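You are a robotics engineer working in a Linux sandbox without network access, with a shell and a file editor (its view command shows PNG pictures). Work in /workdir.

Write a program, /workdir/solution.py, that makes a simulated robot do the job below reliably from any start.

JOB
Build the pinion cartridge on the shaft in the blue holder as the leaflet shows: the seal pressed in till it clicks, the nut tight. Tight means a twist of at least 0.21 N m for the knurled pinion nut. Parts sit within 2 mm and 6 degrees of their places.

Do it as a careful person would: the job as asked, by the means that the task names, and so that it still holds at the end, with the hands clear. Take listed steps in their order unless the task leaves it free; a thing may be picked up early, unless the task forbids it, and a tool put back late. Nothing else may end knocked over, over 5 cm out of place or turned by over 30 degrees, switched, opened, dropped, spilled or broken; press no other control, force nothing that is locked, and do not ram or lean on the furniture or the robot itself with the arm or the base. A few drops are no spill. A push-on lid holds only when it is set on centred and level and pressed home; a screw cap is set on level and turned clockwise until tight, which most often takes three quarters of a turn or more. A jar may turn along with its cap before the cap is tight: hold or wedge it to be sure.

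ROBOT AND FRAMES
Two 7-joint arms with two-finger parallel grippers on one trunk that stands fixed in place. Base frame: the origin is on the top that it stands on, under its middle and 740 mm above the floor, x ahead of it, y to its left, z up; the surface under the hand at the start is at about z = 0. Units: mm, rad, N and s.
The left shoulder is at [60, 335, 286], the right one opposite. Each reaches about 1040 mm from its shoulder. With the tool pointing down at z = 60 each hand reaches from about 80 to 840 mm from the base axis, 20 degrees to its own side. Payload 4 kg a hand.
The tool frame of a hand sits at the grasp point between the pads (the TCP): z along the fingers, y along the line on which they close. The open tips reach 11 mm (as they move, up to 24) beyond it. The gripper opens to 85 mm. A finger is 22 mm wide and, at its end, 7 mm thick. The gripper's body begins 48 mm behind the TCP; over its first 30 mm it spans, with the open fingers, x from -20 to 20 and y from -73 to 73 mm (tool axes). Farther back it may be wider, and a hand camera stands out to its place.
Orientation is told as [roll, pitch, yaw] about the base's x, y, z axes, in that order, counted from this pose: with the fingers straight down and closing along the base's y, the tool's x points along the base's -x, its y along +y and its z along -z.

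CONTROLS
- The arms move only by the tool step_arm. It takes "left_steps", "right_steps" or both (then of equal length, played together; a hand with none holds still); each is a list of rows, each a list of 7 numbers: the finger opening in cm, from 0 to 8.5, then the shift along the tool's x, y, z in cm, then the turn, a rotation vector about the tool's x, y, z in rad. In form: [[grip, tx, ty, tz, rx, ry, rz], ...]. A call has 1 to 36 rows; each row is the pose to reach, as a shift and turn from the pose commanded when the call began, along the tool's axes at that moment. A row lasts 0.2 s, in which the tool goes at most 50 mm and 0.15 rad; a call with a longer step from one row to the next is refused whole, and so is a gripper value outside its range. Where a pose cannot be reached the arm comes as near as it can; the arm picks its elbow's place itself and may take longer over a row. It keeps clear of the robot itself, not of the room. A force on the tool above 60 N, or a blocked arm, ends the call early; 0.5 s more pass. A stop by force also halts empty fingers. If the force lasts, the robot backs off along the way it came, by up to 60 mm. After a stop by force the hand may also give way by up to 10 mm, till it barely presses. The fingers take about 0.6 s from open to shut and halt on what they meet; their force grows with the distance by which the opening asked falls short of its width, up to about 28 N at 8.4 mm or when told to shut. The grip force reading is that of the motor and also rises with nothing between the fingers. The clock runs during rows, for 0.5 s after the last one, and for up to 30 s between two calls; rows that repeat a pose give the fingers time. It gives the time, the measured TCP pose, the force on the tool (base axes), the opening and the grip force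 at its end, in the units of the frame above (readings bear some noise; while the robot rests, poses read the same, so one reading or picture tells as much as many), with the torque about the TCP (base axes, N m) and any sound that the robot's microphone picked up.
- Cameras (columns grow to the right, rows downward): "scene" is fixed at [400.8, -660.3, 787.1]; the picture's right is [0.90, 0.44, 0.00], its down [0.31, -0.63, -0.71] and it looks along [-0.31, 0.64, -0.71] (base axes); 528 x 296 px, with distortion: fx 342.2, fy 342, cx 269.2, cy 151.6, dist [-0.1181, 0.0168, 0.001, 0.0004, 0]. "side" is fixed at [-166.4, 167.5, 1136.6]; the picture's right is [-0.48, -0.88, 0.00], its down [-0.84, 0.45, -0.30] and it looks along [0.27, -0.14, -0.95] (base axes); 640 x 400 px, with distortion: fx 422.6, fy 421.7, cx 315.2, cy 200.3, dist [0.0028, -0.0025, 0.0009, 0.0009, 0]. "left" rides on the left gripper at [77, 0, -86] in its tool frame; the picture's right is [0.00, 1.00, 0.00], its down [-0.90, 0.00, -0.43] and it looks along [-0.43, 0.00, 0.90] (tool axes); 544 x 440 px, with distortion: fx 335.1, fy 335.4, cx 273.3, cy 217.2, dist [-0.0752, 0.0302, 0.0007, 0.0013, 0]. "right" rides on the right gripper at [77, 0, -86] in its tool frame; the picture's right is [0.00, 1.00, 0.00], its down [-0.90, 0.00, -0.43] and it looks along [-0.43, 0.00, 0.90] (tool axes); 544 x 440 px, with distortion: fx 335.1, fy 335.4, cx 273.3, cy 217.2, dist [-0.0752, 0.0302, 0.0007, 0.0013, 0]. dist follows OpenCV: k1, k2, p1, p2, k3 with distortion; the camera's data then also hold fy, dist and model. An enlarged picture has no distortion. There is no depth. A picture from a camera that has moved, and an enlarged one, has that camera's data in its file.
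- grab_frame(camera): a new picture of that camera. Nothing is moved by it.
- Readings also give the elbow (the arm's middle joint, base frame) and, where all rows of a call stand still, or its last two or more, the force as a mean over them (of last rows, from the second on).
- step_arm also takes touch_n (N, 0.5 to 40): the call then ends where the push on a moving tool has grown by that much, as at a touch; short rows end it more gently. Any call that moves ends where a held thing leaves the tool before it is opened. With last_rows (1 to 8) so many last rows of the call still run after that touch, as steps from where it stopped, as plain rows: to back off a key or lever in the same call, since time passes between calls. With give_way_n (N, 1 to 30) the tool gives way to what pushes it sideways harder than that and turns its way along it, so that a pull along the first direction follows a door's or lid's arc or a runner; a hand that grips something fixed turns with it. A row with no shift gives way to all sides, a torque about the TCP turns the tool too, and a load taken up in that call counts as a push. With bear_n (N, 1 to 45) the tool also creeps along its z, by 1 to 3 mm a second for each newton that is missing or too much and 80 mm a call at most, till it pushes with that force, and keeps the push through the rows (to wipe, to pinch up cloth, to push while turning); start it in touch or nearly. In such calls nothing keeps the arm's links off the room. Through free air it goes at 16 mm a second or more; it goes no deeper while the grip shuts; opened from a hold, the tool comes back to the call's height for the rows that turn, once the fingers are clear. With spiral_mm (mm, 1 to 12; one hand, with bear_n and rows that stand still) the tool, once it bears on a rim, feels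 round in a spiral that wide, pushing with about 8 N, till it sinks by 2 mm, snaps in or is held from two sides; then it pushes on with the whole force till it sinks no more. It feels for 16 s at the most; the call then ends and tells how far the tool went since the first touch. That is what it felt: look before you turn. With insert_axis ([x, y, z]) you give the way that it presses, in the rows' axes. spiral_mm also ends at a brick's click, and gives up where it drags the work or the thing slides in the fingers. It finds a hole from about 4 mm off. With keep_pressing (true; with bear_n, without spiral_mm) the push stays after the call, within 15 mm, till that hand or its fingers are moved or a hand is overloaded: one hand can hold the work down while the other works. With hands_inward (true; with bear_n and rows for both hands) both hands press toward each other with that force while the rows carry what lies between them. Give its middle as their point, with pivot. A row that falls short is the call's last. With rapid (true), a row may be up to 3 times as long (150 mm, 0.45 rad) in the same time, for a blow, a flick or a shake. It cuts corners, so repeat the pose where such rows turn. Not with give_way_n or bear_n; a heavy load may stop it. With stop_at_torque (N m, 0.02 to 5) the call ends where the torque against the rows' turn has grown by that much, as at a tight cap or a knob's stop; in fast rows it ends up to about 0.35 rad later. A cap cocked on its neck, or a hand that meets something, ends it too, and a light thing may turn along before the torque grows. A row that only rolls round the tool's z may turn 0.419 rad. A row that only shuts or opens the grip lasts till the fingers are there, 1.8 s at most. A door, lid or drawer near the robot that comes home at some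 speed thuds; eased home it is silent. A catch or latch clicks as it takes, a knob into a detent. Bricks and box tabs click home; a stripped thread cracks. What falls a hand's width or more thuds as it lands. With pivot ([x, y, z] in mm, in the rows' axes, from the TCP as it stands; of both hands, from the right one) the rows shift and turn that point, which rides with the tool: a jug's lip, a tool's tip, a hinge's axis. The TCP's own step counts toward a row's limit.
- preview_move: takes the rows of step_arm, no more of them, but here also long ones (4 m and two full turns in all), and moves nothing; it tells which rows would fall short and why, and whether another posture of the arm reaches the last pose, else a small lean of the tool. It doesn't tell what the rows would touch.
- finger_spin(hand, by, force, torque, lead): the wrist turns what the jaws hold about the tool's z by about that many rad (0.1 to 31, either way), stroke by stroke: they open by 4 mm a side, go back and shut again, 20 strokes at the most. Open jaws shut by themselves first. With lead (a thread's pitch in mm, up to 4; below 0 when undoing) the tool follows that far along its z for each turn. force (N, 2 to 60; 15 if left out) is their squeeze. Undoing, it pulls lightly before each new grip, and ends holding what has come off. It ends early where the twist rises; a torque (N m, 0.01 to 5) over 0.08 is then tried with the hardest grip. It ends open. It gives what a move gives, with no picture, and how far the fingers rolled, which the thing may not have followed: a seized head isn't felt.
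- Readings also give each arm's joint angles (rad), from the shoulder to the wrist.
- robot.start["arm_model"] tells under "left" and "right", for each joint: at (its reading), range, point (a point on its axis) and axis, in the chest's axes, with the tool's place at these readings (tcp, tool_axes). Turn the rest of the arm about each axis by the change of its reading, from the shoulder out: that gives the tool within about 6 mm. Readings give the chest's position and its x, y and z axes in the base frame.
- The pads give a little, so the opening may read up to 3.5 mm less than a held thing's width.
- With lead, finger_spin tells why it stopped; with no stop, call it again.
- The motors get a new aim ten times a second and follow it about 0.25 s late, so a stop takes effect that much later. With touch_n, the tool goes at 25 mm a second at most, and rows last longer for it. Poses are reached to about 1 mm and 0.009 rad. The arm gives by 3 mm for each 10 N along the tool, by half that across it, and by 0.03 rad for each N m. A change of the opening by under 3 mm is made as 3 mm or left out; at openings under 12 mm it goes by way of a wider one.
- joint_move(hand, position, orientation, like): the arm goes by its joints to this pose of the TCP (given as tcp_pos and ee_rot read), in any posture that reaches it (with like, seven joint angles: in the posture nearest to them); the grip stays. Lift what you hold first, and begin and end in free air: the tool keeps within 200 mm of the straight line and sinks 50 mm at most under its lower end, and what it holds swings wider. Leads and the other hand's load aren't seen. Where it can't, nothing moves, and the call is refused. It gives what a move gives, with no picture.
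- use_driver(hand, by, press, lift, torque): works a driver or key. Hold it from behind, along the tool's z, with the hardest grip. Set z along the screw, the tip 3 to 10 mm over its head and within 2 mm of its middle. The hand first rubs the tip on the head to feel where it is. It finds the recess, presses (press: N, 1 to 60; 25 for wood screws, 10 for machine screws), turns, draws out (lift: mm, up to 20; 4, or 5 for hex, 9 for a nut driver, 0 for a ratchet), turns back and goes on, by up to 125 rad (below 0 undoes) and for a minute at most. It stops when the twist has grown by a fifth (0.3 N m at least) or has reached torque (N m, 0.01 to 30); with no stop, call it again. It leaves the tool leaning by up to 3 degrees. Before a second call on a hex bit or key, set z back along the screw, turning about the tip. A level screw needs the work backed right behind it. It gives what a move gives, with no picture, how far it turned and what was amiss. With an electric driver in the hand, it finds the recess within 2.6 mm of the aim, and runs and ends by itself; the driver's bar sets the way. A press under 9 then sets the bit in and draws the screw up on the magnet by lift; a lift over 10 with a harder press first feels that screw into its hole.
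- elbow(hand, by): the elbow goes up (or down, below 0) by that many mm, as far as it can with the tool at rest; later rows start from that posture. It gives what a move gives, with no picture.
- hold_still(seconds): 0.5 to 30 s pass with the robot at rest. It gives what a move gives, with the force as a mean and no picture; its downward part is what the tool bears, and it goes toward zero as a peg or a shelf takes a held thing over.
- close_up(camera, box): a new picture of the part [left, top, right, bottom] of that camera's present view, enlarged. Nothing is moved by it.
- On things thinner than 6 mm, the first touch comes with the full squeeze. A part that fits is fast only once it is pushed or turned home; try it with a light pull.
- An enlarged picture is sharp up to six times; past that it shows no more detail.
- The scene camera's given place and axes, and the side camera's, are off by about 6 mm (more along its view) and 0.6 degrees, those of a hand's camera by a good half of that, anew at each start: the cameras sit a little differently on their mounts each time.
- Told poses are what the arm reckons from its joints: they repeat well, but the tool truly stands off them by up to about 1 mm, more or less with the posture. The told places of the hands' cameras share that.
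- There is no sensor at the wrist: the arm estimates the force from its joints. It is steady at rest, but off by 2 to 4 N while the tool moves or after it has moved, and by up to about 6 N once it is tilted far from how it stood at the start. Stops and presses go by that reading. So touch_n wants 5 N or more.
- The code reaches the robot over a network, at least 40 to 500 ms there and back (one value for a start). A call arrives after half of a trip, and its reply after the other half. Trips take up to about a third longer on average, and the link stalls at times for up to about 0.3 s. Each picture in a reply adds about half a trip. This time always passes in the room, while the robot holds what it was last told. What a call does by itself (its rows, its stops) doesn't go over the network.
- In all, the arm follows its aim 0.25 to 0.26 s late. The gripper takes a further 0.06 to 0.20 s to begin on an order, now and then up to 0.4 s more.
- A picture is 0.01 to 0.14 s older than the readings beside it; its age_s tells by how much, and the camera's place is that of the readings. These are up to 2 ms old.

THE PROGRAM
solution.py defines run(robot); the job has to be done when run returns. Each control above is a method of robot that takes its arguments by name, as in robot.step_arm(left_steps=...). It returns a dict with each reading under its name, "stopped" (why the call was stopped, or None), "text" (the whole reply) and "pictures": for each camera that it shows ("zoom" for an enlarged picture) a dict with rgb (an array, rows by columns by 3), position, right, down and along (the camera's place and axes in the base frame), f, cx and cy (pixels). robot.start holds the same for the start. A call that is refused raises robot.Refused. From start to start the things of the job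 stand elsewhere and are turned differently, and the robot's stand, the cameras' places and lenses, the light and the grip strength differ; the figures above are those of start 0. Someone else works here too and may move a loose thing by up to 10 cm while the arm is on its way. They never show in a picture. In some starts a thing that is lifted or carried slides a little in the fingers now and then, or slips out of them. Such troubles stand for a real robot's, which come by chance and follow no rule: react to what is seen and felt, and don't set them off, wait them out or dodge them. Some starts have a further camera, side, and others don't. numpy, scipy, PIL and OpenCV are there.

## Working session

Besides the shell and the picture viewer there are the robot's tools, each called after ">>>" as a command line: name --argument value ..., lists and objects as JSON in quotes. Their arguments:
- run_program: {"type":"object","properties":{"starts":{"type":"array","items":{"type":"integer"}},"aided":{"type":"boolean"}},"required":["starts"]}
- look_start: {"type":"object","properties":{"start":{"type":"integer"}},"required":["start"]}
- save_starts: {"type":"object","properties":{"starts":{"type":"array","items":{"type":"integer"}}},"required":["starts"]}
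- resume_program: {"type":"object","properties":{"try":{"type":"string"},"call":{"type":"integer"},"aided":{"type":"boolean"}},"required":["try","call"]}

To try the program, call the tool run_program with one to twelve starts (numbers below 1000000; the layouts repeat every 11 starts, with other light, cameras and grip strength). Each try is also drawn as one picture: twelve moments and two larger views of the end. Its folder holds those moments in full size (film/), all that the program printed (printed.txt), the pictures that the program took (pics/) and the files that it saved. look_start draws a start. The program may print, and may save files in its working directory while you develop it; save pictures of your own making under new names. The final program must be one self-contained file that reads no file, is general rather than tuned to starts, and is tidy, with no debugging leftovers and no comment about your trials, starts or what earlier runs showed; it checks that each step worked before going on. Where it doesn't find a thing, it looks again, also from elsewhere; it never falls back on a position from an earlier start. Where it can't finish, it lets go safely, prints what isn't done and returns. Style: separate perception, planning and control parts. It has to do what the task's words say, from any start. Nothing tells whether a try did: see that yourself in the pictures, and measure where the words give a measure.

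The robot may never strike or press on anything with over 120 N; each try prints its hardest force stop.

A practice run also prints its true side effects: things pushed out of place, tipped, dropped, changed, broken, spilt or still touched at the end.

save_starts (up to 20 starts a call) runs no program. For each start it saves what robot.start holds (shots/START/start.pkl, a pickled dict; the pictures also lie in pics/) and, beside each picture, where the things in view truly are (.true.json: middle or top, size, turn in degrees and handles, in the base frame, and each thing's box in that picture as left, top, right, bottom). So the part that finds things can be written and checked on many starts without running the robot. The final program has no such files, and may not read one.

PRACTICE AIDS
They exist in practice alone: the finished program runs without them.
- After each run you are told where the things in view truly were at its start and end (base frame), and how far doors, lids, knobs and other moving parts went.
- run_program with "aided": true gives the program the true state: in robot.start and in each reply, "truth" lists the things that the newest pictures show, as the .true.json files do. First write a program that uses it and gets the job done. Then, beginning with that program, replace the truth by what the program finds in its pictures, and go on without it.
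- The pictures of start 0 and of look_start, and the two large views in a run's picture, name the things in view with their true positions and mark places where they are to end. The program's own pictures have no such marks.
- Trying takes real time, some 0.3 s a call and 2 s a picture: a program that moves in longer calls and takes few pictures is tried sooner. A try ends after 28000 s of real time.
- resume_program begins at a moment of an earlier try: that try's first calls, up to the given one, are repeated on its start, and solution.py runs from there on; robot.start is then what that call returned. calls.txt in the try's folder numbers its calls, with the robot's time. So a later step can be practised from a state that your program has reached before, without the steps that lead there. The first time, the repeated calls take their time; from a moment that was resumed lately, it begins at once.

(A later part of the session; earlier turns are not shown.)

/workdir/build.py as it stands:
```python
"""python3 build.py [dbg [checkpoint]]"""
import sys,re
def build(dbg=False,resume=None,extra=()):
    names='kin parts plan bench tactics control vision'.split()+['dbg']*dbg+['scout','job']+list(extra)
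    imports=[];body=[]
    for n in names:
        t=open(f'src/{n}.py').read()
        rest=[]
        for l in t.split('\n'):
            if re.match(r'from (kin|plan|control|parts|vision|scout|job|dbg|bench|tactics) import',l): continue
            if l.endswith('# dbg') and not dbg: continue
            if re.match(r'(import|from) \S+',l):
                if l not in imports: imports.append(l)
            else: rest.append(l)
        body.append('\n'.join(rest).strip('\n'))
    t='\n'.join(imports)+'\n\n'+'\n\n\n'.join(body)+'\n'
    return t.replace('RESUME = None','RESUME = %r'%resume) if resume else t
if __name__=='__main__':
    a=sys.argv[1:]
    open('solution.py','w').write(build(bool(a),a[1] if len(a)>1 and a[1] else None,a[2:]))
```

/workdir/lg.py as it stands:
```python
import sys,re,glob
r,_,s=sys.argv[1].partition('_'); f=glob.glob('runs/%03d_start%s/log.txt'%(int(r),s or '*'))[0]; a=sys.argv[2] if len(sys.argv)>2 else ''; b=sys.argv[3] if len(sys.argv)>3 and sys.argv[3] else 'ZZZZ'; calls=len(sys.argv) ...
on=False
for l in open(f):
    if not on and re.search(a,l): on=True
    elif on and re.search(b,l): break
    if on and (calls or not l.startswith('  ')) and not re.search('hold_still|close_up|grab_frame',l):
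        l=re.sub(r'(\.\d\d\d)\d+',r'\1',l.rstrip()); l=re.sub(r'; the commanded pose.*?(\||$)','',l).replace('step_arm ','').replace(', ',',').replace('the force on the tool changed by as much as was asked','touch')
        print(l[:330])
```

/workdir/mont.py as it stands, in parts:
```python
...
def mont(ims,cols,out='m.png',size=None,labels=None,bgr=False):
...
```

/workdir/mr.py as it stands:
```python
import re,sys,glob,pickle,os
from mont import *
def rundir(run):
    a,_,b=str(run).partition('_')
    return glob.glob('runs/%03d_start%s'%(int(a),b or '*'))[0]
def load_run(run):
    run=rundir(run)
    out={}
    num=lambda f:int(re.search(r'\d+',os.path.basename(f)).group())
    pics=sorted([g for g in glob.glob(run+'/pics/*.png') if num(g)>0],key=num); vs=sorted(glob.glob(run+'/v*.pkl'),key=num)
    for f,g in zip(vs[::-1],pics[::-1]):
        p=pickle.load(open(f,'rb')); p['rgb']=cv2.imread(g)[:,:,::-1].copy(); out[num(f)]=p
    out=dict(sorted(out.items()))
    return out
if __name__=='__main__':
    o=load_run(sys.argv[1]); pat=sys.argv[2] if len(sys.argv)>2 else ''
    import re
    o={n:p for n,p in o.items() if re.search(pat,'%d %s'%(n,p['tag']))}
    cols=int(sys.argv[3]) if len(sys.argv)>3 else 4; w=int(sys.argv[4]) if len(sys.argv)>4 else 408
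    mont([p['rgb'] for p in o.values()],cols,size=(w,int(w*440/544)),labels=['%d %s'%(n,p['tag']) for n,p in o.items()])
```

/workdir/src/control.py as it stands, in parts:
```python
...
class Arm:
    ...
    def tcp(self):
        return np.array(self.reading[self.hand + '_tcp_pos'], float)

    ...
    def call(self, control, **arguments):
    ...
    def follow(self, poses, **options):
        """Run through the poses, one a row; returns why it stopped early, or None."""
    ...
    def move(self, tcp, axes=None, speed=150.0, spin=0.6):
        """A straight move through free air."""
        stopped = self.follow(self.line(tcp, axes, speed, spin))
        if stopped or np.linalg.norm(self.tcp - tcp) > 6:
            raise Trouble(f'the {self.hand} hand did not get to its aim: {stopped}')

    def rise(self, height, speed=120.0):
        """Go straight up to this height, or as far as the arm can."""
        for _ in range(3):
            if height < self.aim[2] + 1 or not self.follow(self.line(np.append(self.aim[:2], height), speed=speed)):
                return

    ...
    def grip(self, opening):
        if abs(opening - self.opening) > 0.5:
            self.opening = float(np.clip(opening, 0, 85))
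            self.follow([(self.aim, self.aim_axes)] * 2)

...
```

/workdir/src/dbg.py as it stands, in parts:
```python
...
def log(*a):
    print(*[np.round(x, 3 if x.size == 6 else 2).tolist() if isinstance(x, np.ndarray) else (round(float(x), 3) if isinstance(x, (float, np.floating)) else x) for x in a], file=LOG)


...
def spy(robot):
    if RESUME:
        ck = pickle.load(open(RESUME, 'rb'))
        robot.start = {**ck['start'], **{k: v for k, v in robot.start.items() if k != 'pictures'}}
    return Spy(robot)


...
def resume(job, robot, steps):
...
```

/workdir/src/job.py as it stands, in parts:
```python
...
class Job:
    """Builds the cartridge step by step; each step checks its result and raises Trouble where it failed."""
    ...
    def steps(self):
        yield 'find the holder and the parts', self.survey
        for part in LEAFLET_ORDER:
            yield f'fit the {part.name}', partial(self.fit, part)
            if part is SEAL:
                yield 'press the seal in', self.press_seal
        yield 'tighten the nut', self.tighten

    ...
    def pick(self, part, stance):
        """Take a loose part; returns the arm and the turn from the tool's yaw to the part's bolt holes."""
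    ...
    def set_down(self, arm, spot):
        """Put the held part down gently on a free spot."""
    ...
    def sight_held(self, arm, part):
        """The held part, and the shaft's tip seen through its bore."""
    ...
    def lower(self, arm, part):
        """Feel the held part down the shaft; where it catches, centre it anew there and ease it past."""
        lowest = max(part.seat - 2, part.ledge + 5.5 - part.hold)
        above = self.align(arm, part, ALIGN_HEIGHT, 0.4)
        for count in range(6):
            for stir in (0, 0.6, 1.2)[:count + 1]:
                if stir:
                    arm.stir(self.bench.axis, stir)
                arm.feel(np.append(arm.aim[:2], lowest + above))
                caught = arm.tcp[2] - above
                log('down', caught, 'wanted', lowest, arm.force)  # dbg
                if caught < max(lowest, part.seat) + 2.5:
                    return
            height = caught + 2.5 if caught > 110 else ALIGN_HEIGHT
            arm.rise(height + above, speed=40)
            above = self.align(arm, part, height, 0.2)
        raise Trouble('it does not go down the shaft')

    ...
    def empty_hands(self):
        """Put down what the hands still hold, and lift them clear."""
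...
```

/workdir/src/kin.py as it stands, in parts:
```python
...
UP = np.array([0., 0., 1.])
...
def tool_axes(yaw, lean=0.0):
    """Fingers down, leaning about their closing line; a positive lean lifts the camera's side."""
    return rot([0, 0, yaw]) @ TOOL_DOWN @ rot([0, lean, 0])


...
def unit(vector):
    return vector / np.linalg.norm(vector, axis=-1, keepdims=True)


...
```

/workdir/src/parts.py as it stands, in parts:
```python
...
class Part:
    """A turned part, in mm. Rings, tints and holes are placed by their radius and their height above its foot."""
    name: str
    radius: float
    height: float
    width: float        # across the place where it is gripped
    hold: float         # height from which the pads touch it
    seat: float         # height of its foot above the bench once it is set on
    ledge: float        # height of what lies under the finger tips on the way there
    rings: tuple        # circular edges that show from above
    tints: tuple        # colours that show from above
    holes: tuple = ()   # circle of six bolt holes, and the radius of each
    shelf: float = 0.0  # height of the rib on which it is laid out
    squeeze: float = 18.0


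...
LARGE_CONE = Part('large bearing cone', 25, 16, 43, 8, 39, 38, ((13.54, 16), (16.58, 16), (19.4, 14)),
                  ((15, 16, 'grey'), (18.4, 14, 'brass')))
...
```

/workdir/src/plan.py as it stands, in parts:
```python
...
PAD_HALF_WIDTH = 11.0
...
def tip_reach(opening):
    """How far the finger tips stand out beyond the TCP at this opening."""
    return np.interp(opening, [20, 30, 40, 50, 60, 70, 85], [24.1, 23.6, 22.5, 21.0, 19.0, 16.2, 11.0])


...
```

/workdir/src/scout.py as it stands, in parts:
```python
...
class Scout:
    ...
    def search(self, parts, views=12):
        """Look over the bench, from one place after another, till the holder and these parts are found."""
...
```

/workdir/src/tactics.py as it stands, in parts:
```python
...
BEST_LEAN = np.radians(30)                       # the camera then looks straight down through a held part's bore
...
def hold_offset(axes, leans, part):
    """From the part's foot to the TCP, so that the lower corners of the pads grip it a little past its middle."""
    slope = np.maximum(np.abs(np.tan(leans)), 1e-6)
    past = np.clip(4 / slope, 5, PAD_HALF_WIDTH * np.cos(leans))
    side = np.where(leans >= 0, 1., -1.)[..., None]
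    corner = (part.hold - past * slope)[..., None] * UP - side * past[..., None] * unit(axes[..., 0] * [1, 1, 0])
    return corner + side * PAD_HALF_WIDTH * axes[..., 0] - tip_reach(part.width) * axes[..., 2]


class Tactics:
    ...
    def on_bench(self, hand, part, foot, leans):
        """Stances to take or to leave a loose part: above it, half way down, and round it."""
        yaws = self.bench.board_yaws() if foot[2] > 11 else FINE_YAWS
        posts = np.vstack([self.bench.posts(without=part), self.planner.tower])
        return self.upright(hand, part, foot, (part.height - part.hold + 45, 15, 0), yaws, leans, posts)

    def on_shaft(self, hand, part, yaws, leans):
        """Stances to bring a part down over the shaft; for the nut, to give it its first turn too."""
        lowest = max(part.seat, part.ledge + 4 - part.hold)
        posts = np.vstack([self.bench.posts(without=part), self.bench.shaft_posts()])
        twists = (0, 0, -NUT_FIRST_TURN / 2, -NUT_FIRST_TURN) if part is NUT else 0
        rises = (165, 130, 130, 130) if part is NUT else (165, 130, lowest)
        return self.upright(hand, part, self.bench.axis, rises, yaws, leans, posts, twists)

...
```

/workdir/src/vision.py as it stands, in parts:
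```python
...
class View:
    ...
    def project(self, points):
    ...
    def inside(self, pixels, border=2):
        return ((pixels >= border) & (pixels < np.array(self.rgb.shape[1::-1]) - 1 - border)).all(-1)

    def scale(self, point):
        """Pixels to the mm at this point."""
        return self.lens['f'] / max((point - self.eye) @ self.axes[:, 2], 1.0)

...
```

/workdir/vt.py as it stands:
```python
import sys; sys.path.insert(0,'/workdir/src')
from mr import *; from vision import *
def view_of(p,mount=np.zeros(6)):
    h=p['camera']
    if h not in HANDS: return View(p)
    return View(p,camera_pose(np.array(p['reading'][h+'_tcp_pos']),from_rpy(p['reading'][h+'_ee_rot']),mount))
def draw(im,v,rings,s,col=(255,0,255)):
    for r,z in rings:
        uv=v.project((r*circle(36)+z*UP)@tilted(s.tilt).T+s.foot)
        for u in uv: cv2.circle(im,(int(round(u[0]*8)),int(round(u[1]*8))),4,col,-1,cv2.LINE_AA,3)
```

```bash
cd /workdir; python3 lg.py 28_112 'DONE fit the brass' '' c | cut -c1-250 | head -60
```

```text
===== DONE fit the brass shim ck 2 call 68 t 80.0 cpu 13
   69 left  t 82.4 [128.4,-24.2,195.0] [0.002,0.522,-0.524] F [-0.8,-2.2,-1.2] w 56.8 0.1
   70 joint_move left  t 84.0 [253.6,-22.6,80.8] [-0.003,0.524,-0.353] F [-0.6,-1.1,-0.2] w 56.8 0.0
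pick left -0.349 0.524 0.0 [0.87,0.82,0.0,1.54,-0.27,1.25,2.76]
    truth 72 [[250.0,-22.0,8.0],69.0,0,[0.0,16.0]]
loose [250.11,-22.3,0.4] 0.954 [0.990,0.980,0.889]
   73 left  t 86.3 [257.7,-25.3,48.3] [-0.004,0.524,-0.355] F [0.0,-1.7,-1.1] w 56.8 0.1
   74 left {'touch_n': 6.0} t 87.9 [257.4,-25.3,28.2] [-0.004,0.524,-0.355] F [-1.4,-0.6,0.7] w 56.8 0.2
    truth 76 [[250.0,-22.0,8.0],69.0,0,[0.0,16.0]]
loose [249.95,-22.38,0.46] 0.921 [0.939,0.959,0.860]
   77 left  t 90.3 [257.8,-25.3,29.0] [-0.002,0.522,-0.353] F [-1.7,-0.2,1.5] w 41.2 30.8
   78 left  t 91.2 [258.3,-25.1,43.4] [-0.002,0.522,-0.355] F [-1.5,-0.8,-2.9] w 24.8 0.0 stopped in row 2 (left hand): the held thing left the tool
TROUBLE fit the large bearing cone the large bearing cone slipped out of the fingers
   79 left  t 92.6 [258.3,-25.2,43.4] [-0.002,0.522,-0.355] F [-1.4,-0.8,-3.0] w 56.8 0.1
   80 left  t 94.6 [258.1,-25.0,195.2] [-0.004,0.518,-0.354] F [-2.1,-1.2,-1.1] w 56.8 0.1
   81 left  t 96.1 [258.1,-25.0,194.8] [-0.002,0.522,-0.354] F [-1.5,-1.4,-1.0] w 84.8 0.1
   82 joint_move left  t 98.1 [396.3,-23.7,298.3] [0.003,0.522,0.211] F [-1.9,-2.4,0.0] w 84.8 0.2
    truth 84 [[237.0,-17.0,8.0],58.0,0,[0.0,16.0]]
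survey left [375.19,-27.37,414.19] None
    truth 85 [[237.0,-17.0,8.0],58.0,0,[0.0,16.0]]
recognise [237.34,-18.79,0.0] large bearing cone 0.966 [0.990,0.990,0.939] -0.9
recognise [237.34,-18.79,0.0] spacer sleeve 0.656 [0.330,0.990] -0.449
recognise [237.34,-18.79,0.0] small bearing cone 0.45 [0.589,0.330] 1.461
   86 left  t 102.8 [396.2,-23.8,298.4] [0.003,0.522,0.211] F [-1.9,-2.4,0.1] w 56.8 0.1
   87 joint_move left  t 106.1 [245.7,-15.5,81.7] [-0.005,0.52,0.351] F [0.0,-0.9,-0.4] w 56.8 0.1
pick left 0.349 0.524 0.163 [0.72,0.69,0.0,1.86,-0.57,0.94,2.5]
    truth 89 [[237.0,-17.0,8.0],58.0,0,[0.0,16.0]]
loose [237.93,-17.16,0.43] 0.941 [1.0,0.990,0.829]
   90 left  t 108.3 [246.2,-13.9,48.7] [-0.002,0.523,0.349] F [-1.5,-1.2,-0.7] w 56.8 0.1
   91 left {'touch_n': 6.0} t 109.9 [245.5,-14.3,29.2] [-0.002,0.523,0.349] F [0.2,-1.1,-0.2] w 56.8 0.1
    truth 93 [[237.0,-17.0,8.0],58.0,0,[0.0,16.0]]
loose [237.68,-16.99,0.89] 0.945 [0.990,0.990,0.850]
   94 left  t 112.6 [245.5,-14.0,29.6] [-0.002,0.522,0.349] F [-0.4,-0.6,0.3] w 41.2 30.7
   95 left  t 113.6 [245.4,-14.1,43.5] [-0.002,0.522,0.349] F [0.1,-1.1,-1.7] w 24.8 0.0 stopped in row 2 (left hand): the held thing left the tool
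TROUBLE fit the large bearing cone the large bearing cone slipped out of the fingers
   96 left  t 114.9 [245.8,-14.2,43.5] [-0.004,0.522,0.349] F [0.9,-0.8,-2.5] w 56.8 0.1
   97 left  t 116.9 [245.1,-14.1,195.3] [-0.005,0.52,0.349] F [-1.2,-2.6,-0.9] w 56.8 0.0
   98 left  t 118.3 [245.2,-14.2,194.9] [-0.004,0.522,0.349] F [-1.4,-1.6,-0.4] w 84.8 0.1
   99 joint_move left  t 119.9 [298.9,7.2,296.2] [0.002,0.361,0.271] F [-0.7,-1.1,-1.3] w 84.8 0.0
    truth 101 [[231.0,-20.0,8.0],62.0,0,[0.0,16.0]]
survey left [260.78,-2.64,406.37] None
    truth 102 [[231.0,-20.0,8.0],62.0,0,[0.0,16.0]]
recognise [231.33,-20.33,0.0] large bearing cone 0.937 [1.0,1.0,0.829] -0.475
recognise [231.33,-20.33,0.0] large bearing cup 0.475 [0.689,0.349] -5.36
recognise [231.33,-20.33,0.0] spacer sleeve 0.485 [0.0,1.0] 1.614
   103 left  t 124.6 [298.8,7.1,295.6] [0.004,0.363,0.271] F [-0.9,-1.8,-1.0] w 56.8 0.0
   104 joint_move left  t 128.0 [235.8,-13.1,81.9] [-0.004,0.524,1.047] F [-1.2,-0.6,0.0] w 56.8 0.0
pick left 1.047 0.524 0.09 [0.69,0.55,0.0,2.24,-1.15,0.57,2.46]
    truth 106 [[231.0,-20.0,8.0],62.0,0,[0.0,16.0]]
loose [231.27,-20.08,0.6] 0.917 [0.990,0.990,0.759]
   107 left  t 130.3 [235.8,-12.1,47.8] [0.0,0.522,1.045] F [-1.4,-0.7,0.0] w 56.8 0.1
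   108 left {'touch_n': 6.0} t 131.8 [235.2,-12.7,28.5] [0.0,0.522,1.047] F [-1.8,-0.4,-0.2] w 56.8 0.1
    truth 110 [[231.0,-20.0,8.0],62.0,0,[0.0,16.0]]
loose [231.26,-19.82,0.58] 0.958 [0.970,0.990,0.910]
   111 left  t 134.3 [235.4,-12.9,29.4] [-0.003,0.523,1.046] F [-1.1,-0.8,1.5] w 40.8 31.0
   112 left  t 135.2 [235.3,-12.3,43.1] [-0.002,0.522,1.045] F [-1.3,-0.9,-1.9] w 24.8 0.2 stopped in row 2 (left hand): the held thing left the tool
TROUBLE fit the large bearing cone the large bearing cone slipped out of the fingers
   113 left  t 136.4 [235.3,-12.4,43.0] [-0.002,0.522,1.045] F [-1.3,-0.9,-1.9] w 56.8 0.1
   114 left  t 138.4 [235.2,-11.7,195.4] [-0.004,0.522,1.044] F [-0.9,-1.6,-1.6] w 56.8 0.0
   115 left  t 139.8 [235.1,-11.7,194.9] [-0.002,0.522,1.045] F [-1.0,-1.3,-1.2] w 84.8 0.0
```

```bash
cd /workdir && python3 lg.py 28_116 'DONE fit the brass' '' | cut -c1-220 | head -90
```

```text
===== DONE fit the brass shim ck 2 call 67 t 93.0 cpu 13
pick left -0.175 0.524 0.0 [1.01,0.8,0.0,1.58,-0.42,1.16,2.55]
loose [176.53,-83.35,-0.28] 0.953 [0.990,0.980,0.889]
loose [176.62,-83.41,0.0] 0.927 [0.970,0.970,0.850]
TROUBLE fit the large bearing cone the large bearing cone slipped out of the fingers
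survey left [297.9,-44.98,415.08] None
recognise [174.54,-81.85,0.0] large bearing cone 0.962 [0.990,0.980,0.930] -0.909
recognise [174.54,-81.85,0.0] spacer sleeve 0.563 [0.150,0.980] 0.499
recognise [174.54,-81.85,0.0] small bearing cone 0.462 [0.660,0.310] 2.716
pick left -0.349 0.524 0.017 [1.05,0.84,0.0,1.5,-0.35,1.24,2.63]
loose [175.13,-81.81,-0.22] 0.943 [0.990,0.990,0.850]
loose [175.14,-81.84,0.03] 0.924 [0.930,0.970,0.879]
TROUBLE fit the large bearing cone the large bearing cone slipped out of the fingers
survey left [189.23,-105.43,393.8] None
recognise [176.42,-83.43,0.0] large bearing cup 0.525 [0.600,0.550] -6.033
recognise [176.42,-83.43,0.0] spacer sleeve 0.484 [0.0,0.990] 1.593
recognise [193.42,-181.43,0.0] large bearing cup 0.988 [1.0,0.990] -0.792
survey left [187.38,-101.88,413.23] None
recognise [175.65,-82.6,0.0] large bearing cup 0.769 [0.709,0.980] -9.545
recognise [175.65,-82.6,0.0] spacer sleeve 0.483 [0.0,0.990] 1.833
survey left [240.44,-173.78,398.09] None
recognise [193.62,-181.82,0.0] large bearing cup 0.989 [0.990,0.990] -0.497
survey right [140.09,149.79,408.63] None
survey left [144.36,-194.08,411.1] None
recognise [175.47,-83.19,0.0] large bearing cup 0.607 [0.370,0.980] -8.675
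recognise [175.47,-83.19,0.0] spacer sleeve 0.483 [0.0,0.990] 1.565
recognise [175.47,-83.19,0.0] small bearing cone 0.403 [0.560,0.300] 2.937
recognise [194.47,-179.19,0.0] large bearing cup 0.989 [1.0,0.990] -0.495
survey right [372.41,42.36,411.16] None
recognise [175.79,-85.27,0.0] large bearing cone 0.867 [0.860,0.949,0.839] -2.094
recognise [175.79,-85.27,0.0] spacer sleeve 0.507 [0.079,0.949] -1.049
pick left 0.698 0.524 0.065 [0.91,0.62,0.0,2.03,-0.91,0.68,2.31]
loose [177.16,-82.28,-0.41] 0.948 [0.990,0.990,0.860]
loose [177.24,-82.31,-0.04] 0.967 [0.990,0.990,0.920]
TROUBLE fit the large bearing cone the large bearing cone slipped out of the fingers
inspect large bearing cone [1.96,0.1,-0.91] [0.07,0.5] 0.36 [0.620,0.280,0.180] tip [121.58,30.22,132.0] 30.25 0.256
===== DONE fit the large bearing cone ck 3 call 154 t 234.3 cpu 27
pick left 0.349 0.524 0.0 [1.0,0.84,0.0,1.51,-0.61,1.01,2.18]
loose [195.43,-180.14,-0.25] 0.994 [1.0,0.990]
loose [195.63,-180.34,0.02] 0.98 [1.0,0.959]
mount 0.0 0.436 [0.93,0.36,0.0,1.98,-0.45,1.17,2.47]
held [-0.09,0.02,-0.27] [0.09,0.09] 0.977 tip [121.43,29.95,132.02] 0.994
miss [0.35,-0.26,-0.0] 0.0
held [0.06,-0.08,-0.18] [0.11,0.05] 0.959 tip [121.52,30.25,132.0] 0.995
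miss [-0.5,0.34,-0.0] 0.0
held [-0.05,-0.08,-0.17] [0.09,0.04] 0.977 tip [121.33,30.0,132.01] 0.995
miss [0.01,0.1,-0.0] 0.0
down 39.987 wanted 40 [-0.1,-0.2,1.4]
held [-0.21,-0.09,-0.11] [0.02,0.08] 0.699 tip [121.54,29.93,131.92] 0.994
inspect large bearing cup [0.03,0.39,-4.2] [0.02,-0.02] 0.919 [0.990,0.850] tip [121.65,30.01,132.0] 30.25 0.504
===== DONE fit the large bearing cup ck 4 call 184 t 277.3 cpu 29
pick left 1.222 0.524 1.596 [1.54,0.66,-0.0,1.89,-1.09,0.21,1.41]
loose [15.01,-256.44,0.1] 0.98 [0.980,0.980]
loose [14.96,-255.99,-0.0] 0.979 [0.980,0.980]
mount 0.262 1.214 [0.86,0.29,0.0,2.08,-0.54,1.08,2.35]
held [0.2,0.05,0.35] [0.07,-0.11] 0.942 tip [121.47,30.45,132.0] 0.995
miss [-0.64,-0.29,-0.0] 0.0
held [0.71,-0.05,0.14] [0.07,-0.09] 0.939 tip [121.63,30.3,132.01] 0.996
miss [-0.09,0.76,-0.0] 0.0
held [0.71,-0.05,0.05] [0.07,-0.1] 0.945 tip [121.49,30.37,131.99] 0.996
miss [-0.23,0.13,-0.0] 0.0
down 53.391 wanted 53 [0.0,-0.2,0.3]
held [0.55,0.03,-1.18] [-0.01,0.07] 0.549 tip [121.72,30.15,131.94] 0.994
inspect spacer sleeve [-2.21,0.19,13.45] [-0.13,0.47] 0.765 [0.769,0.759] tip [121.65,29.99,132.0] 30.25 0.531
TROUBLE fit the spacer sleeve no arm can get there
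inspect spacer sleeve [-4.08,-1.65,20.16] [-0.03,0.36] 0.699 [0.620,0.779] tip [121.91,30.74,132.0] 30.25 0.432
TROUBLE fit the spacer sleeve no arm can get there
inspect spacer sleeve [-4.56,-0.43,21.39] [-0.02,0.08] 0.706 [0.540,0.870] tip [121.41,30.43,132.0] 30.75 0.368
TROUBLE fit the spacer sleeve no arm can get there
inspect spacer sleeve [-3.84,1.82,19.84] [0.29,0.31] 0.767 [0.670,0.860] tip [121.5,29.88,132.0] 30.25 0.148
TROUBLE fit the spacer sleeve no arm can get there
inspect spacer sleeve [-3.58,2.72,20.89] [0.24,0.13] 0.785 [0.649,0.920] tip [121.3,29.78,132.0] 55.75 0.079
TROUBLE fit the spacer sleeve no arm can get there
inspect spacer sleeve [-4.79,0.59,21.55] [0.03,0.07] 0.727 [0.550,0.910] tip [121.49,30.35,132.0] 30.75 0.252
TROUBLE fit the spacer sleeve no arm can get there
inspect spacer sleeve [-4.78,0.61,21.27] [0.04,0.07] 0.702 [0.5,0.910] tip [121.57,30.03,132.0] 30.75 0.254
TROUBLE fit the spacer sleeve no arm can get there
inspect spacer sleeve [-3.88,1.65,19.85] [0.27,0.28] 0.725 [0.620,0.829] tip [121.19,30.01,132.0] 30.25 0.111
TROUBLE fit the spacer sleeve no arm can get there
```

```bash
cd /workdir && cat lathe.py | head -60; python3 - <<'E'
from vt import *
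ims=[]
for run in ('28_112','28_116','28_111','28_114'):
    o=load_run(run)
    for n,p in o.items():
        for t in p.get('truth') or []:
            if t['name']=='large bearing cone':
                v=view_of(p); c=np.array(t['centre'],float); ang=np.degrees(np.arccos(unit(v.eye-c)[2])); uv=v.project(c)
                if v.inside(uv,30) and ang>22: ims.append((v.scale(c),ang,run,n,p['tag'],uv,p['rgb']))
ims.sort(key=lambda a:-a[0]*np.sin(np.radians(a[1]))**2)
out=[]
for sc,ang,run,n,tag,uv,rgb in ims[:8]:
    print(round(sc,2),round(ang),run,n,tag)
    out.append(cv2.getRectSubPix(rgb,(int(70*sc),int(70*sc)),tuple(uv)))
mont(out,4,size=(400,400))
E
```

```text
import pickle, sys; from mont import *; from ld import *; from base import *
from scipy import ndimage as ndi
def lathe(pic,c,rs,zs,n=180):
    im=cv2.GaussianBlur(pic['rgb'].astype(np.float32),(0,0),.9); im=np.sqrt(im+5)
    gx=cv2.Sobel(im,cv2.CV_32F,1,0)/8; gy=cv2.Sobel(im,cv2.CV_32F,0,1)/8
    a=np.linspace(0,2*np.pi,n,endpoint=False)
    out=np.zeros((len(zs),len(rs)))
    for i,z in enumerate(zs):
        P=np.stack([c[0]+rs[:,None]*np.cos(a),c[1]+rs[:,None]*np.sin(a),np.full((len(rs),n),z)],-1)
        uv=project(pic,P.reshape(-1,3)).reshape(len(rs),n,2).astype(np.float32)
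        t=np.roll(uv,-1,1)-np.roll(uv,1,1); t/=np.linalg.norm(t,axis=2,keepdims=True)
        X=cv2.remap(gx,uv[...,0],uv[...,1],cv2.INTER_LINEAR); Y=cv2.remap(gy,uv[...,0],uv[...,1],cv2.INTER_LINEAR)
        gn=np.linalg.norm(X*t[...,1:]-Y*t[...,:1],axis=2); gt=np.linalg.norm(X*t[...,:1]+Y*t[...,1:],axis=2)
        e=np.clip(gn-3*gt,0,None); out[i]=(e/(e+.12)).mean(1)
    return out
def measure(pic,c,rmax,z0,z1,k=14):
    c=np.array(c[:2],float); v=c-pic['position'][:2]; v/=np.linalg.norm(v); s=np.array([-v[1],v[0]])
    rs=np.arange(4,rmax,.25); zs=np.arange(z0,z1,.5)
    for st,n in((.5,7),(.125,3)):
        ds=np.arange(-n,n+1)*st; sc=[(lathe(pic,c+s*d,rs,zs,90)**4).sum() for d in ds]; c=c+s*ds[np.argmax(sc)]
    rs=np.arange(4,rmax,.1); zs=np.arange(z0,z1,.1); L=lathe(pic,c,rs,zs)
    pk=np.argwhere((L==ndi.maximum_filter(L,(9,7)))); pk=sorted(pk,key=lambda p:-L[p[0],p[1]])[:k]
    return c,[(round(rs[j],1),round(zs[i],1),round(L[i,j],2)) for i,j in pk]
if __name__=='__main__':
    o=pickle.load(open('runs/007_start0/geo1.pkl','rb')); d,T=load(0)
    for (n,ov),pic in o.items():
        if n.startswith('shaft'):
            if n=='shaftlow': continue
            c,pk=measure(pic,(180,-30),18,25,138,22)
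        else:
            t=T[n]; c,pk=measure(pic,t['centre'],t['size'][0]/2+2,t['foot_top_z'][0]-6,t['foot_top_z'][1]+6,9)
        print(n,ov,c.round(1),' '.join('(%.1f,%.1f|%.2f)'%p for p in sorted(pk,key=lambda p:-p[1])))
4.13 38 28_114 9 scan
4.19 30 28_116 133 scan large bearing cone
4.25 25 28_116 7 scan
1.66 23 28_114 413 nut_truth
1.67 23 28_114 425 nut_truth
1.67 23 28_114 428 nut_truth
1.66 23 28_114 431 nut_truth
1.66 23 28_114 419 nut_truth
```

View /workdir/m.png

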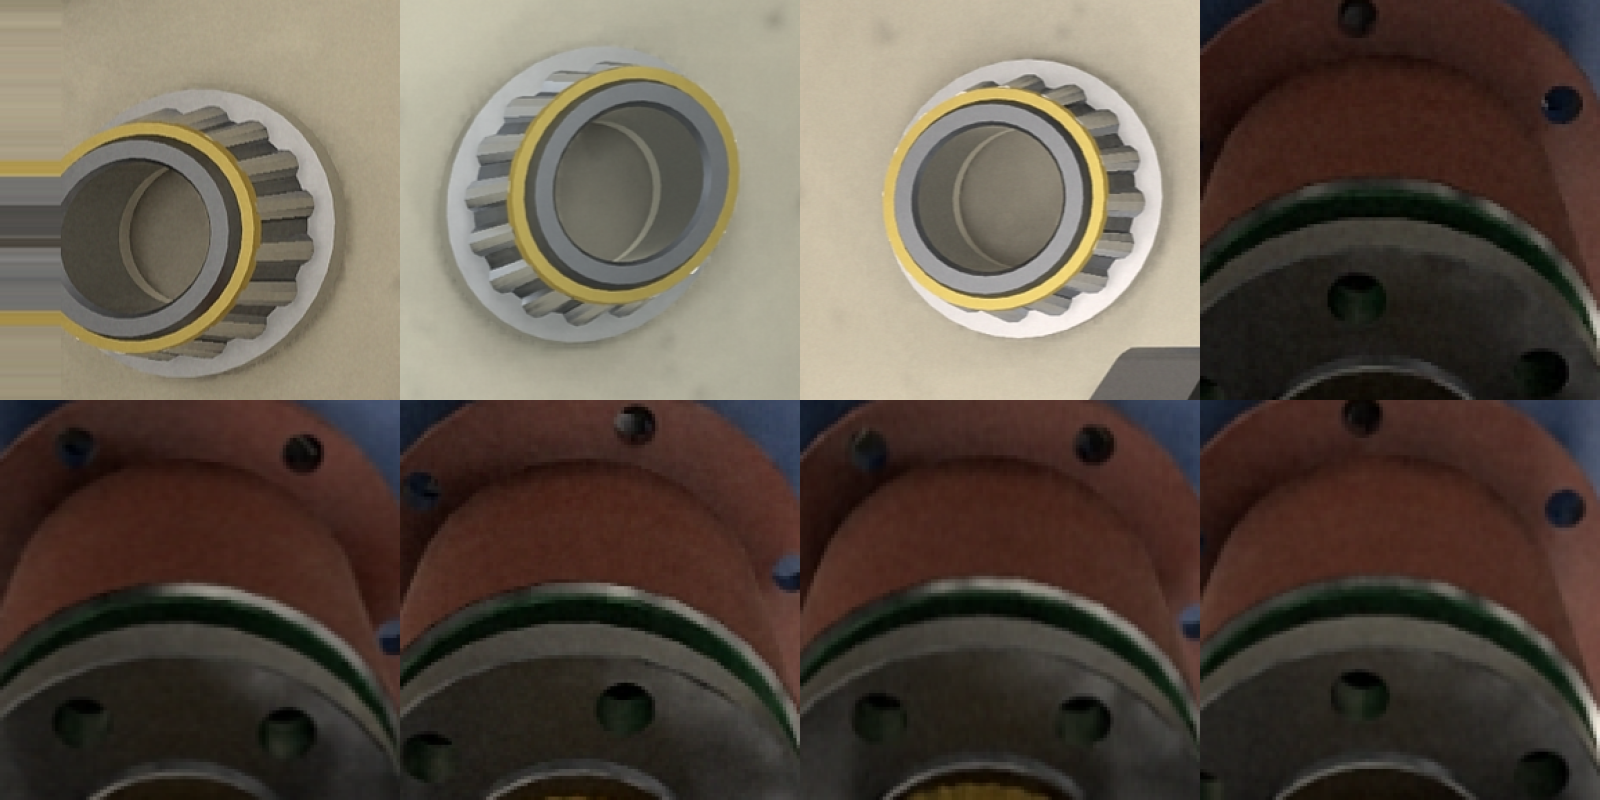

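```bash
cd /workdir && python3 - <<'E'
p='src/tactics.py'; t=open(p).read()
t=t.replace("past = np.clip(4 / slope, 5, PAD_HALF_WIDTH * np.cos(leans))","past = np.minimum(part.bite / slope, PAD_HALF_WIDTH * np.cos(leans))")
t=t.replace("lowest = max(part.seat, part.ledge + 4 - part.hold)","lowest = max(part.seat, part.ledge + part.bite - part.hold)")
open(p,'w').write(t)
p='src/job.py'; t=open(p).read()
t=t.replace("part.ledge + 5.5 - part.hold","part.ledge + 1.5 + part.bite - part.hold")
open(p,'w').write(t)
p='src/parts.py'; t=open(p).read()
t=t.replace("    squeeze: float = 18.0\n","    bite: float = 4.0   # how far the lower corners of the leaning pads reach below hold\n    squeeze: float = 18.0\n")
open(p,'w').write(t)
E
cat > src/exp8.py <<'E'
def run(robot):
    import dataclasses
    robot = spy(robot)
    job = Job(robot)
    resume(job, robot, list(job.steps()))
    bench, part = job.bench, LARGE_CONE
    arm = job.arms['left']
    arm.rise(195)
    axes = tool_axes(-0.35, np.radians(30))
    for opening in (50,):
        arm.grip(opening)
        tips = np.array([300., 50, 0]) + 11 * axes[:, 0] - tip_reach(opening) * axes[:, 2]
        arm.move(tips + 195 * UP, axes)
        arm.move(tips + 10 * UP)
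        for z in (3, 2, 1, 0, -1, -2, -3, -4):
            arm.follow([(tips + z * UP, axes)] * 4)
            log('TABLE', z, arm.tcp[2] - tips[2], arm.force, arm.width)
        arm.rise(100)
    for width, hold, bite in ((50, 0.0, 0.6), (50, 1.0, 0.6), (50, -1.0, 0.6), (43, 6, 0.1), (39, 12, 0.1)):
        for k, v in dict(width=width, hold=hold, bite=bite).items():
            object.__setattr__(part, k, v)
        log('=== TRY', width, hold, bite)
        try:
            job.scout.search([part])
            foot = bench.places[part]
            st = min(job.tactics.on_bench('left', part, foot, [BEST_LEAN]), key=job.planner.effort)
            job.pick(part, st)
            log('WIDTH', arm.width)
            job.sight_held(arm, part)
            for _ in range(2):
                arm.move(arm.aim + 100 * UP, speed=240)
                arm.move(arm.aim - 100 * UP, speed=240)
            arm.call('hold_still', seconds=10)
            job.sight_held(arm, part)
            log('WIDTH', arm.width)
            job.set_down(arm, bench.last_places[part])
        except Trouble as e:
            log('TROUBLE', e)
            job.empty_hands()
E
python3 build.py dbg /workdir/runs/028_start112/ck_2.pk exp8; python3 lg.py 28_111 '' '' c | cut -c1-230 | sed -n '/^mount/,$p' | head -120
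```

```text
mount 1.047 0.784 [1.25,0.96,-0.0,0.85,-0.45,1.01,1.02]
   62 left  t 91.7 [184.7,-421.9,160.2] [-0.004,0.522,1.049] F [1.5,1.8,1.2] w 38.0 29.3
    truth 64 [[180.0,-430.0,142.0],-30.0,1,[141.0,143.0]]
held [0.24,0.06,0.02] [0.19,-0.34] 0.975 tip [180.19,-430.06,132.04] 0.991
miss [-0.49,-0.62,-0.0] 0.0
   65 left  t 95.2 [183.8,-422.9,157.1] [-0.004,0.522,1.049] F [-0.5,1.2,0.3] w 38.0 29.5
    truth 67 [[180.0,-430.0,139.0],-30.0,1,[138.0,140.0]]
held [0.35,0.17,0.02] [0.2,-0.34] 0.973 tip [180.29,-430.25,132.03] 0.991
miss [0.41,0.09,-0.0] 0.0
   68 left {'touch_n': 6.0} t 103.7 [184.1,-423.1,89.4] [-0.004,0.522,1.049] F [0.0,1.3,-0.1] w 38.0 29.7 stopped in row 29 (left hand): touch
down 69.942 wanted 45.5 [0.0,1.3,-0.1]
   69 left  t 106.3 [184.8,-423.0,158.0] [-0.005,0.522,1.049] F [1.4,0.5,-0.4] w 38.0 29.8
    truth 71 [[180.0,-430.0,139.0],-29.0,18,[132.0,146.0]]
held [0.57,0.69,-1.15] [0.02,0.46] 0.882 tip [180.4,-430.25,132.02] 0.991
miss [-0.71,-0.32,-0.0] 0.0
   72 left  t 109.7 [183.7,-424.0,157.9] [-0.004,0.522,1.049] F [1.1,1.7,0.7] w 38.0 29.7
    truth 74 [[179.0,-431.0,140.0],-29.0,18,[133.0,146.0]]
held [0.68,0.7,-0.59] [0.03,0.4] 0.888 tip [180.3,-430.51,132.04] 0.99
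miss [0.19,0.4,-0.0] 0.0
   75 left  t 113.3 [183.7,-423.8,157.9] [-0.004,0.522,1.049] F [-0.3,0.0,0.6] w 38.0 29.3
    truth 77 [[179.0,-431.0,140.0],-29.0,18,[133.0,146.0]]
held [0.68,0.7,-0.5] [0.07,0.4] 0.882 tip [180.3,-430.54,132.03] 0.99
miss [0.19,0.17,-0.0] 0.0
   78 left {'touch_n': 6.0} t 121.8 [183.8,-423.6,89.7] [-0.003,0.522,1.051] F [1.6,1.7,-0.3] w 38.0 29.5 stopped in row 29 (left hand): touch
down 69.823 wanted 45.5 [1.6,1.7,-0.3]
   79 left  t 126.0 [184.0,-423.0,90.7] [0.004,0.525,1.051] F [0.2,1.9,2.3] w 38.0 29.6
   80 left {'touch_n': 6.0} t 127.8 [184.1,-423.3,89.7] [0.004,0.525,1.051] F [-0.1,0.5,1.0] w 38.0 29.7 stopped in row 5 (left hand): touch
down 69.823 wanted 45.5 [-0.1,0.5,1.0]
   81 left  t 130.4 [183.5,-423.2,157.9] [0.002,0.525,1.051] F [0.5,1.6,-0.3] w 38.0 29.5
    truth 83 [[179.0,-430.0,140.0],-29.0,23,[131.0,148.0]]
held [1.03,0.91,-1.16] [-0.18,0.45] 0.757 tip [180.21,-429.98,132.03] 0.991
miss [0.09,-0.08,-0.0] 0.0
   84 left {'touch_n': 6.0} t 138.9 [184.1,-423.3,89.9] [0.004,0.525,1.051] F [0.0,0.7,2.3] w 38.0 29.4 stopped in row 29 (left hand): touch
down 69.67 wanted 45.5 [0.0,0.7,2.3]
   85 left  t 142.9 [184.1,-423.4,90.0] [0.002,0.527,1.046] F [-0.1,1.5,0.9] w 38.0 29.6
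   86 left {'touch_n': 6.0} t 144.4 [184.1,-423.4,89.8] [0.002,0.527,1.046] F [0.2,1.9,1.1] w 38.0 30.1 stopped in row 4 (left hand): touch
down 69.57 wanted 45.5 [0.2,1.9,1.1]
   87 left  t 148.5 [184.1,-423.3,90.0] [0.0,0.523,1.044] F [0.6,1.2,-0.6] w 38.0 29.9
   88 left {'touch_n': 6.0} t 150.0 [184.0,-423.3,89.8] [0.0,0.523,1.042] F [-0.4,1.5,1.2] w 38.0 30.0 stopped in row 4 (left hand): touch
down 69.57 wanted 45.5 [-0.4,1.5,1.2]
   89 left  t 152.6 [183.6,-423.4,158.6] [0.0,0.523,1.042] F [1.0,0.9,0.9] w 38.0 29.7
    truth 91 [[179.0,-431.0,140.0],-30.0,25,[131.0,149.0]]
held [0.86,1.13,-1.6] [-0.48,0.62] 0.682 tip [180.25,-429.65,132.04] 0.991
miss [0.2,0.17,-0.0] 0.0
   92 left  t 156.0 [183.5,-423.3,158.2] [0.0,0.523,1.042] F [1.2,1.9,1.6] w 38.0 29.8
    truth 94 [[179.0,-430.0,140.0],-30.0,25,[131.0,149.0]]
held [1.01,1.37,-0.93] [-0.39,0.64] 0.695 tip [180.32,-429.66,132.04] 0.991
miss [0.21,-0.17,-0.0] 0.0
   95 left {'touch_n': 6.0} t 164.8 [183.9,-423.5,89.7] [0.0,0.527,1.049] F [-0.5,1.3,0.9] w 38.0 29.9 stopped in row 30 (left hand): touch
down 69.292 wanted 45.5 [-0.5,1.3,0.9]
   96 left  t 168.8 [184.3,-423.5,89.7] [0.0,0.527,1.046] F [-0.4,0.2,0.9] w 38.0 29.4
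   97 left {'touch_n': 6.0} t 170.3 [184.2,-423.6,89.6] [0.0,0.527,1.044] F [-0.8,0.9,1.3] w 38.0 29.8 stopped in row 3 (left hand): touch
down 69.192 wanted 45.5 [-0.8,0.9,1.3]
   98 left  t 174.4 [183.9,-423.5,89.6] [0.002,0.527,1.045] F [-1.4,0.9,1.1] w 38.0 30.0
   99 left {'touch_n': 6.0} t 175.9 [183.9,-423.4,89.6] [0.002,0.532,1.043] F [-1.1,1.3,1.3] w 38.0 29.5 stopped in row 4 (left hand): touch
down 69.192 wanted 45.5 [-1.1,1.3,1.3]
   100 left  t 178.5 [184.0,-422.2,158.1] [-0.004,0.524,1.049] F [-0.6,1.2,1.8] w 38.0 29.7
    truth 102 [[180.0,-429.0,140.0],-29.0,27,[131.0,150.0]]
held [1.17,1.19,-1.19] [-0.59,0.63] 0.674 tip [180.37,-429.77,132.04] 0.992
miss [-0.51,-1.11,-0.0] 0.0
   103 left  t 182.1 [183.4,-423.9,158.9] [-0.004,0.524,1.049] F [-0.3,1.3,1.1] w 38.0 29.9
    truth 105 [[179.0,-431.0,141.0],-29.0,27,[131.0,150.0]]
held [0.94,1.05,-0.94] [-0.28,0.2] 0.694 tip [180.4,-429.87,132.04] 0.991
miss [0.35,0.63,-0.0] 0.0
   106 left  t 185.7 [184.1,-423.1,157.9] [-0.004,0.524,1.049] F [0.6,0.8,1.7] w 38.0 30.0
    truth 108 [[180.0,-430.0,140.0],-29.0,27,[130.0,149.0]]
held [1.08,1.42,-1.2] [-0.52,0.59] 0.66 tip [180.45,-429.75,132.06] 0.991
miss [-0.44,-0.42,-0.0] 0.0
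   109 left  t 189.1 [184.1,-423.2,158.3] [-0.004,0.524,1.049] F [0.2,3.2,0.5] w 38.0 29.7
    truth 111 [[180.0,-430.0,140.0],-29.0,27,[130.0,149.0]]
held [0.99,1.44,-1.08] [-0.39,0.61] 0.632 tip [180.4,-429.69,132.05] 0.991
miss [-0.4,-0.28,-0.0] 0.0
   112 left  t 192.7 [183.6,-423.2,158.0] [-0.004,0.524,1.049] F [1.2,1.2,0.0] w 38.0 30.3
    truth 114 [[179.0,-431.0,140.0],-29.0,27,[131.0,150.0]]
held [1.0,1.07,-0.9] [-0.36,0.51] 0.651 tip [180.42,-429.87,132.02] 0.991
miss [0.12,-0.09,-0.0] 0.0
   115 left {'touch_n': 6.0} t 201.4 [183.6,-423.4,89.5] [-0.004,0.524,1.049] F [2.0,1.6,0.7] w 38.0 29.9 stopped in row 30 (left hand): touch
down 69.122 wanted 45.5 [2.0,1.6,0.7]
   116 left  t 205.4 [183.6,-423.5,89.5] [0.003,0.524,1.045] F [0.3,1.7,0.7] w 38.0 29.4
   117 left {'touch_n': 6.0} t 206.9 [183.6,-423.6,89.5] [0.003,0.524,1.043] F [0.0,1.8,1.7] w 38.0 29.4 stopped in row 3 (left hand): touch
down 69.122 wanted 45.5 [0.0,1.8,1.7]
   118 left  t 211.0 [183.6,-423.5,89.5] [0.004,0.522,1.044] F [-0.1,2.4,0.7] w 38.0 29.9
   119 left {'touch_n': 6.0} t 212.5 [183.5,-423.4,89.5] [0.002,0.525,1.048] F [-0.4,1.1,1.4] w 38.0 30.2 stopped in row 3 (left hand): touch
down 69.122 wanted 45.5 [-0.4,1.1,1.4]
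   120 left  t 215.1 [183.8,-423.2,158.2] [0.002,0.524,1.047] F [0.0,0.2,-0.1] w 38.0 30.2
    truth 122 [[179.0,-430.0,140.0],-29.0,27,[130.0,150.0]]
held [1.14,1.52,-0.97] [-0.16,0.48] 0.638 tip [180.5,-429.78,132.03] 0.992
miss [-0.01,-0.53,-0.0] 0.0
   123 left  t 218.7 [183.5,-423.8,157.9] [0.003,0.525,1.047] F [-0.3,1.5,1.2] w 38.0 29.7
    truth 125 [[179.0,-431.0,140.0],-29.0,27,[131.0,150.0]]
held [1.08,1.04,-0.84] [-0.25,0.25] 0.675 tip [180.47,-429.61,132.03] 0.991
miss [0.35,0.73,-0.0] 0.0
   126 left  t 222.1 [184.2,-423.8,158.5] [0.003,0.525,1.047] F [-1.3,1.3,0.0] w 38.0 29.6
    truth 128 [[180.0,-431.0,140.0],-29.0,27,[131.0,150.0]]
held [1.15,1.47,-1.15] [-0.52,0.57] 0.632 tip [180.37,-429.78,132.05] 0.992
miss [-0.52,0.14,-0.0] 0.0
   129 left  t 225.6 [183.3,-423.0,158.3] [0.003,0.525,1.047] F [0.3,0.9,0.9] w 38.0 29.4
    truth 131 [[179.0,-430.0,140.0],-29.0,27,[131.0,150.0]]
held [1.29,1.43,-0.61] [-0.13,0.39] 0.615 tip [180.38,-429.69,132.04] 0.991
miss [0.25,-0.53,-0.0] 0.0
   132 left  t 229.2 [183.5,-423.4,157.1] [0.003,0.525,1.047] F [-1.2,1.4,2.0] w 38.0 29.3
    truth 134 [[179.0,-430.0,140.0],-29.0,27,[130.0,149.0]]
held [1.27,1.73,-0.62] [-0.4,0.54] 0.638 tip [180.34,-429.59,132.05] 0.991
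miss [0.03,-0.33,-0.0] 0.0
   135 left {'touch_n': 6.0} t 237.8 [183.7,-423.4,89.4] [0.002,0.525,1.047] F [1.5,2.2,0.7] w 38.0 29.5 stopped in row 30 (left hand): touch
down 68.908 wanted 45.5 [1.5,2.2,0.7]
   136 left  t 241.9 [183.6,-423.4,89.5] [-0.002,0.518,1.046] F [0.4,0.9,1.4] w 38.0 29.8
   137 left {'touch_n': 6.0} t 243.4 [183.7,-423.5,89.4] [0.0,0.52,1.046] F [0.5,0.5,1.4] w 38.0 30.3 stopped in row 4 (left hand): touch
down 68.908 wanted 45.5 [0.5,0.5,1.4]
   138 left  t 247.4 [183.8,-423.4,89.5] [0.004,0.524,1.049] F [-0.3,0.9,0.6] w 38.0 29.4
   139 left {'touch_n': 6.0} t 249.0 [183.8,-423.5,89.3] [0.003,0.524,1.047] F [0.1,1.1,2.2] w 38.0 29.3 stopped in row 4 (left hand): touch
down 68.808 wanted 45.5 [0.1,1.1,2.2]
   140 left  t 251.6 [183.3,-423.4,158.4] [0.002,0.524,1.047] F [0.2,0.5,1.2] w 38.0 29.5
    truth 142 [[179.0,-430.0,140.0],-29.0,27,[130.0,150.0]]
held [1.17,1.71,-1.26] [-0.16,0.47] 0.632 tip [180.27,-429.58,132.02] 0.991
miss [0.22,-0.32,-0.0] 0.0
   143 left  t 255.2 [183.5,-423.8,158.1] [0.003,0.524,1.047] F [0.1,1.6,1.1] w 38.0 29.8
    truth 145 [[179.0,-431.0,141.0],-29.0,27,[131.0,151.0]]
held [1.28,1.44,-0.61] [-0.34,0.58] 0.617 tip [180.31,-429.57,132.02] 0.991
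miss [-0.01,0.35,-0.0] 0.0
```

>>> resume_program --try "runs/028_start112" --call 68 --aided true

```text
start 112: the program ran to its end; ended at 178 s after 82 calls; force stops 0; side effects: none; picture: runs/029_start112/film.png
truly, at the start (base frame, mm): brass depth shim middle [223.0, -292.0, 16.0], turned 81.0 degrees; large bearing cone middle [250.0, -22.0, 8.0], turned 69.0 degrees; large bearing cup middle [138.0, -144.0, 7.0], turned 74.0 degrees; black spacer sleeve middle [52.0, -219.0, 11.0], turned 116.0 degrees; red bearing cage middle [-5.0, -131.0, 30.0], turned 99.0 degrees; small bearing cup middle [113.0, 74.0, 6.0], turned 93.0 degrees; small bearing cone middle [163.0, 234.0, 8.0], turned 112.0 degrees; black oil slinger middle [233.0, -230.0, 16.0], turned 81.0 degrees; splined drive flange middle [-16.0, 129.0, 13.0], turned 100.0 degrees; pinion washer middle [241.0, -173.0, 17.0], turned 81.0 degrees; green oil seal middle [222.0, 143.0, 6.0], turned 98.0 degrees; knurled pinion nut middle [315.0, 121.0, 8.0], turned 66.0 degrees
truly, at the end (base frame, mm): brass depth shim middle [120.0, -20.0, 39.0], turned 42.0 degrees; large bearing cone middle [293.0, -114.0, 8.0], turned 68.0 degrees; large bearing cup middle [138.0, -144.0, 7.0], turned 74.0 degrees; black spacer sleeve middle [52.0, -219.0, 11.0], turned 116.0 degrees; red bearing cage middle [-5.0, -131.0, 30.0], turned 99.0 degrees; small bearing cup middle [113.0, 74.0, 6.0], turned 93.0 degrees; small bearing cone middle [163.0, 234.0, 8.0], turned 112.0 degrees; black oil slinger middle [233.0, -230.0, 16.0], turned 81.0 degrees; splined drive flange middle [-16.0, 129.0, 13.0], turned 100.0 degrees; pinion washer middle [241.0, -173.0, 17.0], turned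 81.0 degrees; green oil seal middle [222.0, 143.0, 6.0], turned 98.0 degrees; knurled pinion nut middle [315.0, 121.0, 8.0], turned 66.0 degrees; shim board middle [233.0, -230.0, 8.0], turned 81.0 degrees; pinion shaft middle [120.0, -20.0, 70.0], turned 90.0 degrees
```

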